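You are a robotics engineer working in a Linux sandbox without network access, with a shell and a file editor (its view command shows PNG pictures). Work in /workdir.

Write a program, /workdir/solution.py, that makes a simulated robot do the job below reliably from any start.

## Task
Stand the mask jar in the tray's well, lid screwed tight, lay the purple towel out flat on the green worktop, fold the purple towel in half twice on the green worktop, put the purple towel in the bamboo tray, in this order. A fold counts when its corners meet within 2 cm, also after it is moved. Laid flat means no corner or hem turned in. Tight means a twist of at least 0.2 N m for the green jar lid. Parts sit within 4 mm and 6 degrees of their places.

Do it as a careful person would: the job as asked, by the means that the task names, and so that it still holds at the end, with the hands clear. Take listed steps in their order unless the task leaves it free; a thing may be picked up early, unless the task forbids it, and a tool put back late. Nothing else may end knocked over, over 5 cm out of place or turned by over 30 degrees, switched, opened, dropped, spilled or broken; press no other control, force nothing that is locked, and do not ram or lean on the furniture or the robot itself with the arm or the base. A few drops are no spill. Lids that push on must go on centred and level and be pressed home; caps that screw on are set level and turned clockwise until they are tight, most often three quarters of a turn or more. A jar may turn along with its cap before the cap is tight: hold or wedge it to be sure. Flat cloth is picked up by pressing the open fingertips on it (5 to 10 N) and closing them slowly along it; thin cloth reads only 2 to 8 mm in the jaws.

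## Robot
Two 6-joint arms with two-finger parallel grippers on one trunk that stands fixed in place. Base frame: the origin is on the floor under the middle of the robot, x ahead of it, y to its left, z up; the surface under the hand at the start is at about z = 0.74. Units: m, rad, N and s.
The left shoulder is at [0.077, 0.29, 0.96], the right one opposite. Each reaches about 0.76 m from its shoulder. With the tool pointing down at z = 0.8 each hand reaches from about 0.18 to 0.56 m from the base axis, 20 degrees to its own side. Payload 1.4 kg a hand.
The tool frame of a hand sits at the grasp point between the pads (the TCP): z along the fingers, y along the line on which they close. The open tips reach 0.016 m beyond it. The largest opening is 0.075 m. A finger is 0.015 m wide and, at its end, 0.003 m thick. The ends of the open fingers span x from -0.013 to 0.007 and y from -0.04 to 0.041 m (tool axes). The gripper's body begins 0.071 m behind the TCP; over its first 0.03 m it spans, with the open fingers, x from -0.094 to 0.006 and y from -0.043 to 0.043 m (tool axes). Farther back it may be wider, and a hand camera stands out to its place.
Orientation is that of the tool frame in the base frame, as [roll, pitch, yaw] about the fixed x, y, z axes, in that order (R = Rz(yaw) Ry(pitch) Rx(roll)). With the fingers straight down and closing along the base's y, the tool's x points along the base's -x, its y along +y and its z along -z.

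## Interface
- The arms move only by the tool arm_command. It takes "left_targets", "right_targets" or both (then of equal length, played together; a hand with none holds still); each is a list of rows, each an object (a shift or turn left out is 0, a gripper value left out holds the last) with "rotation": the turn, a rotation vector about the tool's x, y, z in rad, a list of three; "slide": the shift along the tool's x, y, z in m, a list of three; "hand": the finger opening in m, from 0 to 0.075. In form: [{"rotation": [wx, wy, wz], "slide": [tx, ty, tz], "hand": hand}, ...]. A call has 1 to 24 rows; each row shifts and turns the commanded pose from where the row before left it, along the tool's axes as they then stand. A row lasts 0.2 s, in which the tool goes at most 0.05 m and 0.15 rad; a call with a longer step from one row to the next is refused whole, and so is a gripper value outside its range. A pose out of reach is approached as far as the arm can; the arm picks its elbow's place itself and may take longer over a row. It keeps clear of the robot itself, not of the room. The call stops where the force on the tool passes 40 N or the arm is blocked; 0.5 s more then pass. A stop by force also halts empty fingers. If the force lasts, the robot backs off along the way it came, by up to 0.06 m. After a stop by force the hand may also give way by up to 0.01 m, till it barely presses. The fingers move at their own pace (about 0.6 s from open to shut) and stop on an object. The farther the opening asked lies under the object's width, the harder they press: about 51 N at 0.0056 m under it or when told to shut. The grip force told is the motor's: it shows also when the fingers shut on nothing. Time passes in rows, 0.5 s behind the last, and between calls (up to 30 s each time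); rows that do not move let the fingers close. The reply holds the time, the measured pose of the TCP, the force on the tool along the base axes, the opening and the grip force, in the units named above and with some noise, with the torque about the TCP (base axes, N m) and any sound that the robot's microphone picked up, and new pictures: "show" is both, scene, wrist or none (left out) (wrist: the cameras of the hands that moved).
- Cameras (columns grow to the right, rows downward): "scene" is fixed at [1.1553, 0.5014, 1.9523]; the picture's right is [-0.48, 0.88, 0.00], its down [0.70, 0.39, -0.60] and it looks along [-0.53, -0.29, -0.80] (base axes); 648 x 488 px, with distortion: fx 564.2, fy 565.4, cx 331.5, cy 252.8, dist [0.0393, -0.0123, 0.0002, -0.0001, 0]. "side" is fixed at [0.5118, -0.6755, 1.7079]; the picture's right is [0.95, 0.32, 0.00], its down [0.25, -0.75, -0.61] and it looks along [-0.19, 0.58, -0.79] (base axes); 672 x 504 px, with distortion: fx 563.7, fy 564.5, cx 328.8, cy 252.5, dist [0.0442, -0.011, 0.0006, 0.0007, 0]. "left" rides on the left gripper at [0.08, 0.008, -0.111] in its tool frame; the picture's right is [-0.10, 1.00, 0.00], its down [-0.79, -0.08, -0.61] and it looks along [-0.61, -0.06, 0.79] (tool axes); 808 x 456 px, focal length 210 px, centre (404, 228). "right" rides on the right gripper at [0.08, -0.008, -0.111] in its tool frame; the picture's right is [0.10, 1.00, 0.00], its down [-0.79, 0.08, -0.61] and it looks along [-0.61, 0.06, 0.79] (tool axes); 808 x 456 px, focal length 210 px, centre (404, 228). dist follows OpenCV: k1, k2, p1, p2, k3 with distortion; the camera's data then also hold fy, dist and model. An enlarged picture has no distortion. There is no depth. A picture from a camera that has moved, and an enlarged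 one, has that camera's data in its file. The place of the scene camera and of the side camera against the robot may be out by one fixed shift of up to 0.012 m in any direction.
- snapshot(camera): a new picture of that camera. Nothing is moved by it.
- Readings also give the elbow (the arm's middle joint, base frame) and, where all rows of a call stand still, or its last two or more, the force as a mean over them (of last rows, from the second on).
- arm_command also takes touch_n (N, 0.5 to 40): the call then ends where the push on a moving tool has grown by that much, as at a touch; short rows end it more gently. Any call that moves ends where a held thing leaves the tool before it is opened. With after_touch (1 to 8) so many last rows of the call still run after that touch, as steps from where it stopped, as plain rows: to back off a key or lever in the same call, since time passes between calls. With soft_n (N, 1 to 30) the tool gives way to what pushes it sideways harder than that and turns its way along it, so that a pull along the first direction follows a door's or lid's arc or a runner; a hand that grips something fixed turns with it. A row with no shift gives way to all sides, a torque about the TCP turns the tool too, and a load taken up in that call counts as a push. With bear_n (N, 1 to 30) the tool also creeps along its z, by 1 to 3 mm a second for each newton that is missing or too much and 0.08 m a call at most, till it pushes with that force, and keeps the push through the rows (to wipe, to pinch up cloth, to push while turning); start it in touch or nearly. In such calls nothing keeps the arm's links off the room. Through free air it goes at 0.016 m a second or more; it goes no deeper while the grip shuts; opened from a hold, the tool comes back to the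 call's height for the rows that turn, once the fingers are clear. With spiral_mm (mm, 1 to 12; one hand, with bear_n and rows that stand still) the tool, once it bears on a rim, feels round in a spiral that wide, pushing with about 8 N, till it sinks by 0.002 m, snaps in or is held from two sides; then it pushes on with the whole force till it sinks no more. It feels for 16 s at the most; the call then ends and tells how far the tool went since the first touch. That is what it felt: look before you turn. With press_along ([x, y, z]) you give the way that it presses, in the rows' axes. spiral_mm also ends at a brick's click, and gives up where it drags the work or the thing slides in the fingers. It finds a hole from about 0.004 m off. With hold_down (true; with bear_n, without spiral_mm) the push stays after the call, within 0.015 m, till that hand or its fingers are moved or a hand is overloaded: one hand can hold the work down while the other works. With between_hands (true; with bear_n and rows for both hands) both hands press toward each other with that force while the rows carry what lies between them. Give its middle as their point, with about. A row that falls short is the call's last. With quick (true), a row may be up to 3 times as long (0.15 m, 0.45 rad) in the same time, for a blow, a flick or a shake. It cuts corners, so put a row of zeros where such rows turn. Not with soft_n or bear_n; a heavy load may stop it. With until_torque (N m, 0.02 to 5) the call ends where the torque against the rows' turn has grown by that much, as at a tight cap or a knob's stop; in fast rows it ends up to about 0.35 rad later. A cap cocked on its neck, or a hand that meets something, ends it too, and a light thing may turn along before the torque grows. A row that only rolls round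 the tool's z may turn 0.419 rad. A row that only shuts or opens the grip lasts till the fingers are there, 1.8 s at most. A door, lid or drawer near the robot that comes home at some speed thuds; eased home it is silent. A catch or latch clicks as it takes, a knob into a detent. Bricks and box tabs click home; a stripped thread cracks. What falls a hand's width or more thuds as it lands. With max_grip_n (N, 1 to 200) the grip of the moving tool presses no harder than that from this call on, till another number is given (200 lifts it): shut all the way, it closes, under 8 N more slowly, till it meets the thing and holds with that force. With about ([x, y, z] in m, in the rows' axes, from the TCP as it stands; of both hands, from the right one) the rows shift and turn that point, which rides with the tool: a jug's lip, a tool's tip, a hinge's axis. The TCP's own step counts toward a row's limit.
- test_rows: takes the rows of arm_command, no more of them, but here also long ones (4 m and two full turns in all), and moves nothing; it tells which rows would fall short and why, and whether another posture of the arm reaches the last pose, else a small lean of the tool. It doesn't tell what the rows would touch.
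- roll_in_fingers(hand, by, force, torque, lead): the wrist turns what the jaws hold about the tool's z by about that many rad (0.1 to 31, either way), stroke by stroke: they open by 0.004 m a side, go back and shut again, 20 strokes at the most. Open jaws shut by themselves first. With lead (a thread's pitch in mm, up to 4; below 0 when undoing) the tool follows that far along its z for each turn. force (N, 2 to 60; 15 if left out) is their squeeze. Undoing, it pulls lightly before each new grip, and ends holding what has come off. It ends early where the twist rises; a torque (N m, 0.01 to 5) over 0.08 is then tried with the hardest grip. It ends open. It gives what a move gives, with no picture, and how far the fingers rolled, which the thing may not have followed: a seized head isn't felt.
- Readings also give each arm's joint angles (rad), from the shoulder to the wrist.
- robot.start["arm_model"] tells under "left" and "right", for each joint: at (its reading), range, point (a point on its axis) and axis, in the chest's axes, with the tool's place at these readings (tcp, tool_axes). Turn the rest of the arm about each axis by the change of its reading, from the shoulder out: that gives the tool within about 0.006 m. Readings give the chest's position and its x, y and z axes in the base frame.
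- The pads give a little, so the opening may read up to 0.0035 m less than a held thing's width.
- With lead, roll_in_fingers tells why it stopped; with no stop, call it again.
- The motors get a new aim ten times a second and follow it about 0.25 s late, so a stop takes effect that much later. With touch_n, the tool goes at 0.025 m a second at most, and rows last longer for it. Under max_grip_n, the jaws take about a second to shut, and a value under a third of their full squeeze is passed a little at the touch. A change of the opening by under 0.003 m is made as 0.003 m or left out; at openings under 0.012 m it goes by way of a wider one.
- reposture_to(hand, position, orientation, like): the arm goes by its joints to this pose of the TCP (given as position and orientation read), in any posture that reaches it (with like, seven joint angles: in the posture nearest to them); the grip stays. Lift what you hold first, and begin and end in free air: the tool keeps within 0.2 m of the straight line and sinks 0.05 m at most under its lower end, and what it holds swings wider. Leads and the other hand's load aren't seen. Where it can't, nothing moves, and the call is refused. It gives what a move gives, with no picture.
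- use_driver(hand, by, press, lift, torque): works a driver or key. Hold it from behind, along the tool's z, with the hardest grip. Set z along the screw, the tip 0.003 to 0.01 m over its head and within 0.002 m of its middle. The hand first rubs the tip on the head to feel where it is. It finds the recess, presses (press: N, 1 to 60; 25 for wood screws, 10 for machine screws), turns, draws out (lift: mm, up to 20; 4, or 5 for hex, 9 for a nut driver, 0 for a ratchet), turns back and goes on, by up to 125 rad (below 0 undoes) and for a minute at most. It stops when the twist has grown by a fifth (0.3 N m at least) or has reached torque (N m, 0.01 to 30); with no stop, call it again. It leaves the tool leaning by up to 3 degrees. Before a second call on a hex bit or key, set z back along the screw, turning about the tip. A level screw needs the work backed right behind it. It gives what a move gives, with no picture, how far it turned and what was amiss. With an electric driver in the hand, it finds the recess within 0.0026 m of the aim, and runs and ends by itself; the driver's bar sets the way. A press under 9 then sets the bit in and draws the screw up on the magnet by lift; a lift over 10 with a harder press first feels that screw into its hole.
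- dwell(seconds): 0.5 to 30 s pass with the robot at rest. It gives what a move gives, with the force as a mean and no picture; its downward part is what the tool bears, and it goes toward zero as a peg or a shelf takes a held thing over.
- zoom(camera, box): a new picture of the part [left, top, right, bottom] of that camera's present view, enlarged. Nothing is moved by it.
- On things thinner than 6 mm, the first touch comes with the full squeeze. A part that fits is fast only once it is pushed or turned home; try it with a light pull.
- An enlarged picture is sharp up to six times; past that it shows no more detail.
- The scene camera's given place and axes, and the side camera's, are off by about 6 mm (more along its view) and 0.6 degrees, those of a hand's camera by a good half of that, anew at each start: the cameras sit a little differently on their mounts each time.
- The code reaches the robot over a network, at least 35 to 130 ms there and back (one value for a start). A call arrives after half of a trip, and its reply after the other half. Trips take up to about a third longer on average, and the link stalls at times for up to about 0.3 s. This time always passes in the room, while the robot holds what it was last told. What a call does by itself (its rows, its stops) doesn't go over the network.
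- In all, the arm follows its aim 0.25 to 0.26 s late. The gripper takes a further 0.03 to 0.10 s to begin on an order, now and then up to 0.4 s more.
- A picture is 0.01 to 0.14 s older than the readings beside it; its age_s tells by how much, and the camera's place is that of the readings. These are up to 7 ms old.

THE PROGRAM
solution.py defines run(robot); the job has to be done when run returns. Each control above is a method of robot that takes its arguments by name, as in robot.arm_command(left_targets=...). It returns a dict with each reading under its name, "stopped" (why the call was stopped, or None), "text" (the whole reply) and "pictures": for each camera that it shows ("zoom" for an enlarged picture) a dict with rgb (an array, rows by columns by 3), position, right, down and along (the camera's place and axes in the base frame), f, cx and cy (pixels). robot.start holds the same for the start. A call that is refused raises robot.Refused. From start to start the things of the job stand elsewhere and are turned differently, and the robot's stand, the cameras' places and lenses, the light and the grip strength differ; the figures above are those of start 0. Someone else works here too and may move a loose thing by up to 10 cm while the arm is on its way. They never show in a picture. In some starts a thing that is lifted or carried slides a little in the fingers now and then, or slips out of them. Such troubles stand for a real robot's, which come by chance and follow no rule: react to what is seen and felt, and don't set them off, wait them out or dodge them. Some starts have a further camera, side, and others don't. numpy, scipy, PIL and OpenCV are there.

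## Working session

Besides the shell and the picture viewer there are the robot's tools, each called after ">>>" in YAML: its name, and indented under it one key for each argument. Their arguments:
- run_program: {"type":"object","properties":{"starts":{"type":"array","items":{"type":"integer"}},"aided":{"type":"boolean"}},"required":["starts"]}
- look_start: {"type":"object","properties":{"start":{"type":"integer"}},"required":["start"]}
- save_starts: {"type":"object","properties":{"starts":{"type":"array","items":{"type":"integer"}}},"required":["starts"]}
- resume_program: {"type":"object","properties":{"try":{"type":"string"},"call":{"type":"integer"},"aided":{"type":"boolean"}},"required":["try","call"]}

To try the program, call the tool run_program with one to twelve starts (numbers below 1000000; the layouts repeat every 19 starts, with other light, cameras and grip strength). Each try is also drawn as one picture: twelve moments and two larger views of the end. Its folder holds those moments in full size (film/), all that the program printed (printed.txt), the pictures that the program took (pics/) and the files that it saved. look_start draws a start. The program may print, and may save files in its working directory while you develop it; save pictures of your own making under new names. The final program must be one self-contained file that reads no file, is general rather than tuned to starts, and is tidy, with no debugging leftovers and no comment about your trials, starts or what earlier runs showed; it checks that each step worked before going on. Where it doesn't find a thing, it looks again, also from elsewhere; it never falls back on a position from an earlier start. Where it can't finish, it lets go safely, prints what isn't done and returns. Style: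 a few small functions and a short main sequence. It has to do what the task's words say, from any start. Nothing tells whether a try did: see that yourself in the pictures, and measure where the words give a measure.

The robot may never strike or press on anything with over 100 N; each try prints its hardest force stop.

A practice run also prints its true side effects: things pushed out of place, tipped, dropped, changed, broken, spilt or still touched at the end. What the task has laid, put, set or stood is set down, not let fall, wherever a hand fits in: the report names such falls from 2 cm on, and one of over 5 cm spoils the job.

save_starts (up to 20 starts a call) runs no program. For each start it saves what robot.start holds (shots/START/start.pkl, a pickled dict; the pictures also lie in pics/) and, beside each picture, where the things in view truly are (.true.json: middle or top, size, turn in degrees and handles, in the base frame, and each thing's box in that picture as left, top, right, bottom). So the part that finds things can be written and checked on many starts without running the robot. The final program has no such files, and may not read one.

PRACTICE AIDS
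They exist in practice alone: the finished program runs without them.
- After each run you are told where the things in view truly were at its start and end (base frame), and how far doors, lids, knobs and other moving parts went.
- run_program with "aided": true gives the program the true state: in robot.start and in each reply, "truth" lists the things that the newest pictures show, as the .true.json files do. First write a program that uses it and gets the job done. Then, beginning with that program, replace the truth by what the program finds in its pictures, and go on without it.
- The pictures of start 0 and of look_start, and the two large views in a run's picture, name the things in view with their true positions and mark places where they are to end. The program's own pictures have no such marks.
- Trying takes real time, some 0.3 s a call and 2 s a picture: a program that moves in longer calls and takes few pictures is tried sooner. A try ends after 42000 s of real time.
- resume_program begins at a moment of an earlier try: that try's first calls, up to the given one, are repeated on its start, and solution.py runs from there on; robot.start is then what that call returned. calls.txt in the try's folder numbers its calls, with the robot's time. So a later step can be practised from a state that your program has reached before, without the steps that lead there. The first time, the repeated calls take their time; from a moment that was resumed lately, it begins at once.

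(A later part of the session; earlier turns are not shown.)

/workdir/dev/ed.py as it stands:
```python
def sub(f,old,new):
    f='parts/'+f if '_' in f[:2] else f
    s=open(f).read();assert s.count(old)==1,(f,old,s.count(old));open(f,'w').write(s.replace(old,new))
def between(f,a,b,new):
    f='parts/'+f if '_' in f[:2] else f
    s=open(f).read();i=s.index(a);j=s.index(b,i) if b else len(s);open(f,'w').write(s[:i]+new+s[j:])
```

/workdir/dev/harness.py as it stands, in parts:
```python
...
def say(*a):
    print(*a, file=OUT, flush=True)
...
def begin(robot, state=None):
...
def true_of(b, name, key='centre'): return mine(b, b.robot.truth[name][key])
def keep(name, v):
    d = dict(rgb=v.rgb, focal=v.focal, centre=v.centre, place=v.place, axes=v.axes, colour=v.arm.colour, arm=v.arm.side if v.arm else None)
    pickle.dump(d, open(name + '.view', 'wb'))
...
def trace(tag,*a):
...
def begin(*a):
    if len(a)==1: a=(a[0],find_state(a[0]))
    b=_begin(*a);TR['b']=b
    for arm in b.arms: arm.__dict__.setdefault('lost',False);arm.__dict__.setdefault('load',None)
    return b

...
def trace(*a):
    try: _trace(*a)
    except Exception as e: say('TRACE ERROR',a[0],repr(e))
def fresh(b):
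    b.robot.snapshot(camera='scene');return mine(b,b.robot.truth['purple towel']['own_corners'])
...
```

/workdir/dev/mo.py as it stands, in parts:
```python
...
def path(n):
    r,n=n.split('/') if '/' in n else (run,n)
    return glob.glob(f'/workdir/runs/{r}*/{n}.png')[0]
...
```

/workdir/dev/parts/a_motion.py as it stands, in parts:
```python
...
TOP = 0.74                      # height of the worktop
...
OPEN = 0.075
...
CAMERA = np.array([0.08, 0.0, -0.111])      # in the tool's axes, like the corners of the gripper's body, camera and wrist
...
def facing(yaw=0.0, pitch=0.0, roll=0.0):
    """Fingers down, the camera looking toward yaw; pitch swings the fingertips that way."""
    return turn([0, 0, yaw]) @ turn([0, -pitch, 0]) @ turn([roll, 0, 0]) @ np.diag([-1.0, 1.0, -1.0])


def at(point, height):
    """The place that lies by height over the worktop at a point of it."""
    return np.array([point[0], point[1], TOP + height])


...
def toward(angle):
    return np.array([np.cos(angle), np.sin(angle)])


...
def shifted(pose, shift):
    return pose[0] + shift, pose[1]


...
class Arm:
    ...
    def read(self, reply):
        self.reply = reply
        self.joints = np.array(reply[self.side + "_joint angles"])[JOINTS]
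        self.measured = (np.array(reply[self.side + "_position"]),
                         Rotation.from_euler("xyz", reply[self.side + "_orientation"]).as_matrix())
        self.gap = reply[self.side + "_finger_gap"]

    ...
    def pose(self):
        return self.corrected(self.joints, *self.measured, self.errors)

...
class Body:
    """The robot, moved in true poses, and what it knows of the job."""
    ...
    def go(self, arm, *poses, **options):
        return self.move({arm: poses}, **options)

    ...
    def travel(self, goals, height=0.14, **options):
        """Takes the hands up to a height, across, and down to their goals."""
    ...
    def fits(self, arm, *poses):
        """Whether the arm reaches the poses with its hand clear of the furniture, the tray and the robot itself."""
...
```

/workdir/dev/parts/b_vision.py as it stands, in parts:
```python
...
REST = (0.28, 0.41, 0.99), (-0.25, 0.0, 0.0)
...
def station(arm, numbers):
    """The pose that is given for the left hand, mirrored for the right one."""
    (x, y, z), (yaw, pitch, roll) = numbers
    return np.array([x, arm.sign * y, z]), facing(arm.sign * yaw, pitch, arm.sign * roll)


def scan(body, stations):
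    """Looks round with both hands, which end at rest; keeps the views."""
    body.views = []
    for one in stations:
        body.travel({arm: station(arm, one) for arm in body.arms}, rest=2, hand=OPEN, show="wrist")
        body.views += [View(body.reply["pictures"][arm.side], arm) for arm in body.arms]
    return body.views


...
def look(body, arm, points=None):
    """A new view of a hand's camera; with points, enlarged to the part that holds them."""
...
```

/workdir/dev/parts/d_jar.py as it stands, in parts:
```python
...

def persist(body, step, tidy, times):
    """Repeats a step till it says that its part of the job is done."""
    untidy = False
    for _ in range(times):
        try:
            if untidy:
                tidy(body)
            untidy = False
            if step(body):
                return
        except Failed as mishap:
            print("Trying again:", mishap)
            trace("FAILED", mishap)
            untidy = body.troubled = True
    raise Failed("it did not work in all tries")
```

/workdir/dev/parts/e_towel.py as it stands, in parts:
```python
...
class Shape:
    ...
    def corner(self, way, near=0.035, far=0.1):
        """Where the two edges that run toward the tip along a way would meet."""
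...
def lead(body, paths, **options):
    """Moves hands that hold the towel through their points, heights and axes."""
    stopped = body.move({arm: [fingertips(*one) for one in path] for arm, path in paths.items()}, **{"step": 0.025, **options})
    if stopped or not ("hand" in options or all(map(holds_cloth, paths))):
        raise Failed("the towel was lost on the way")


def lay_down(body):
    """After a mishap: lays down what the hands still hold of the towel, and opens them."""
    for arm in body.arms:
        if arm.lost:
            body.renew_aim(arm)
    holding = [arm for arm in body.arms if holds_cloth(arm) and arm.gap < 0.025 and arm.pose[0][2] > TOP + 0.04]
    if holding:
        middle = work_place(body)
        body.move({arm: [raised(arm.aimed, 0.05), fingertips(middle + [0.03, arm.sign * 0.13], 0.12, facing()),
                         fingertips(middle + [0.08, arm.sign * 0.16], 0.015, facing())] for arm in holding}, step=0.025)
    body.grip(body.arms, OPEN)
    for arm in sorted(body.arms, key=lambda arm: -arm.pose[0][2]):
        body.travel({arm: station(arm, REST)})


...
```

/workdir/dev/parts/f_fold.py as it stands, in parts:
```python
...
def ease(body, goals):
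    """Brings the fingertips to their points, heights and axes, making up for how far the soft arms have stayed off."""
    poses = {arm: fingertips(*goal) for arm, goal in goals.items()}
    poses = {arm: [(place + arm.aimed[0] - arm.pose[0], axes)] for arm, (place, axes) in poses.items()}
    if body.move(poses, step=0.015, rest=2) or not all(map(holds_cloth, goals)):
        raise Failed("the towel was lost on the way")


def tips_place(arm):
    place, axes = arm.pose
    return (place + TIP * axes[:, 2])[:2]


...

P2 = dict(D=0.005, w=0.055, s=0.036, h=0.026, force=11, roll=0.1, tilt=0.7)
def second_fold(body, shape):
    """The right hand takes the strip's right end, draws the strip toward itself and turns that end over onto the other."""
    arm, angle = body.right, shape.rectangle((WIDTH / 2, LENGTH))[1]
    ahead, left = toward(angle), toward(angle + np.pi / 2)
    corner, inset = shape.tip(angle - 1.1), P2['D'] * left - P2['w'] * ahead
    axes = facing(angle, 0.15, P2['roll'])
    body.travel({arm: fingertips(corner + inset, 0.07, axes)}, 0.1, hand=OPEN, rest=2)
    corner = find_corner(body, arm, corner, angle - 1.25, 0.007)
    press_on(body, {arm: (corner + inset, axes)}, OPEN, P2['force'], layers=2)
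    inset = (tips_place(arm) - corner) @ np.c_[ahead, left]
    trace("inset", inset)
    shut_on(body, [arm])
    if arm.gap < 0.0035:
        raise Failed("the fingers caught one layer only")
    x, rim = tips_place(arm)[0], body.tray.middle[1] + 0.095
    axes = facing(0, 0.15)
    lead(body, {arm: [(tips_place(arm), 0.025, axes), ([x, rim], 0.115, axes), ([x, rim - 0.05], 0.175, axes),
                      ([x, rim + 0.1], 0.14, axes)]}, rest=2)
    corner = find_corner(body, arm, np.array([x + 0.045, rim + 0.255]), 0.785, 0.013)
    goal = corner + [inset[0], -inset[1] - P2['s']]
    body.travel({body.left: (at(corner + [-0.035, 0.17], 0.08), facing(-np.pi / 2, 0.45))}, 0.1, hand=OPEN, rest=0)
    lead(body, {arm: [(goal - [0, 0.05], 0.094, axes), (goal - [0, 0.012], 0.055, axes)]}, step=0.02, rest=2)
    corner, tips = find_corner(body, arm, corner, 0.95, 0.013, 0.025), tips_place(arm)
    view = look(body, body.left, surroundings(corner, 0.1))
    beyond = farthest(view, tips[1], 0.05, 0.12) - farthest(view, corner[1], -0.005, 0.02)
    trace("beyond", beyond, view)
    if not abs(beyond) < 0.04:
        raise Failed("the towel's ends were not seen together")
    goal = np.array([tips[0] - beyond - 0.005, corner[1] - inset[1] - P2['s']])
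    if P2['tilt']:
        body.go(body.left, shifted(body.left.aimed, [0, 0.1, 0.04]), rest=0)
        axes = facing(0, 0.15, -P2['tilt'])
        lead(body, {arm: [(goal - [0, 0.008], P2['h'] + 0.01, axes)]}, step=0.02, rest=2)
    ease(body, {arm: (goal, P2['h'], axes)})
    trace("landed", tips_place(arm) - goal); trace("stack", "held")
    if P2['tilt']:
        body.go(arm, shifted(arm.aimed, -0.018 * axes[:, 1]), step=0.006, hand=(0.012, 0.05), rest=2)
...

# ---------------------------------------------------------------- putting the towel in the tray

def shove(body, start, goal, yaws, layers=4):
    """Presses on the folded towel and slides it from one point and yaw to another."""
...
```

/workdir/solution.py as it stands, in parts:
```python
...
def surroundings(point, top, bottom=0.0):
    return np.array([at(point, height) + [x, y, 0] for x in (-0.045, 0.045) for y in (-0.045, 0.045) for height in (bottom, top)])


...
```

```bash
cd /workdir/dev; cat > /tmp/e.py <<'EOF'
from ed import *
A='parts/a_motion.py';D='parts/d_jar.py';F='parts/f_fold.py';B='parts/b_vision.py'
between(D,'\n\ndef persist(',None,'')
s=open(F).read()
s+='''

def persist(body, step, tidy, times):
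    """Repeats a step till it says that its part of the job is done; gives whether it did."""
    body.troubled = untidy = False
    for _ in range(times):
        try:
            if untidy:
                tidy(body)
            untidy = False
            if step(body):
                return True
        except (Failed, body.robot.Refused) as mishap:
            print("Trying again:", mishap)
            trace("FAILED", mishap)
            body.troubled = untidy = True
    with suppress(Failed, body.robot.Refused):
        tidy(body)
        rest(body)
    return False


PARTS = [("finding the worktop and the tray", survey, rest, 3),
         ("screwing the lid tight and standing the jar in the well", jar_step, put_back, 16),
         ("laying the towel flat, folding it twice and putting it in the tray", towel_step, lay_down, 50),
         ("making sure that the jar still stands in the well", jar_step, put_back, 5)]


def run(robot):
    body = Body(robot)
    for number, (_, *how) in enumerate(PARTS):
        if not persist(body, *how):
            print("Not done:", "; ".join(part[0] for part in PARTS[number:]))
            return
    print("The closed jar stands in the well, and the folded towel lies in the tray.")
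'''
open(F,'w').write(s)
sub(B,'''def scan(body, stations):''','''def rest(body):
    """Takes the hands out of the way, the higher one first."""
    for arm in sorted(body.arms, key=lambda arm: -arm.pose[0][2]):
        body.travel({arm: station(arm, REST)})


def scan(body, stations):''')
sub('parts/e_towel.py','''    for arm in sorted(body.arms, key=lambda arm: -arm.pose[0][2]):
        body.travel({arm: station(arm, REST)})
''','''    rest(body)
''')
between(F,"P2 = dict(","def second_fold",'')
sub(F,"P2['D'] * left - P2['w'] * ahead","0.005 * left - 0.055 * ahead")
sub(F,"P2['roll']","0.1");sub(F,"P2['force']","11")
sub(F,"-inset[1] - P2['s']]\n","-inset[1] - 0.036]\n")
between(F,"    goal = np.array([tips[0] - beyond","\n\n# ---------------------------------------------------------------- putting",'''    goal, axes = np.array([tips[0] - beyond - 0.005, corner[1] - inset[1] - 0.036]), facing(0, 0.15, -0.7)
    body.go(body.left, shifted(body.left.aimed, [0, 0.1, 0.04]), rest=0)
    lead(body, {arm: [(goal - [0, 0.008], 0.036, axes)]}, step=0.02, rest=2)
    ease(body, {arm: (goal, 0.026, axes)})
    trace("landed", tips_place(arm) - goal); trace("stack", "held")
    body.go(arm, shifted(arm.aimed, -0.018 * axes[:, 1]), step=0.006, hand=(0.012, 0.05), rest=2)
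    trace("stack", "open")
    body.go(arm, shifted(arm.aimed, [0, 0.04, 0.005]), shifted(arm.aimed, [0, 0.05, 0.06]), step=0.015)
    trace("stack", "FOLD2")
''')
EOF
PYTHONPATH=. python3 /tmp/e.py
cat > exp68.py <<'EOF'
def side(b,c,name,yaw,pitch,dist,h=.03):
    L=b.left;F=facing(yaw,pitch);cam=at(c[:2]-dist*toward(yaw),0);p=cam-F@CAMERA;p[2]=TOP+h
    if not b.fits(L,(p,F)): return say(name,'no fit')
    b.travel({L:(p,F)},.1,hand=OPEN,rest=2)
    v=look(b,L,surroundings(c,.04));name+=str(b.robot.n);keep(name,v);cv2.imwrite(name+'.png',v.rgb[::-1,::-1,::-1]);pickle.dump(fresh(b),open(name+'.pkl','wb'))
_second=second_fold
def second_fold(b,s):
    _second(b,s);c=fresh(b).mean(0);b.travel({b.right:station(b.right,REST)})
    side(b,c,'ka',-1.57,.8,.2);side(b,c,'kb',-2.1,.8,.2)
def run(robot):
    t=time.time()
    try:
        b=begin(robot)
        if not b.tight or not hasattr(b,'tray'): say('JAR DONE',persist(b,jar_step,put_back,16))
        say('TOWEL DONE',persist(b,towel_step,lay_down,40));trace('stack','FINAL')
        say('CHECK',persist(b,jar_step,put_back,3))
        b.robot.snapshot(camera='scene');say('jar',true_of(b,'mask jar')*1e3,b.tray.well*1e3)
        say('wall',time.time()-t,b.reply['t'])
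    except Exception:
        import traceback;say(traceback.format_exc())
EOF
python3 build.py harness.py exp68.py; python3 -m pyflakes ../solution.py 2>/dev/null | head; python3 -c "
import sys;sys.path.insert(0,'/workdir');import os;os.chdir('/tmp');import solution"
```

```text
(no output)
```

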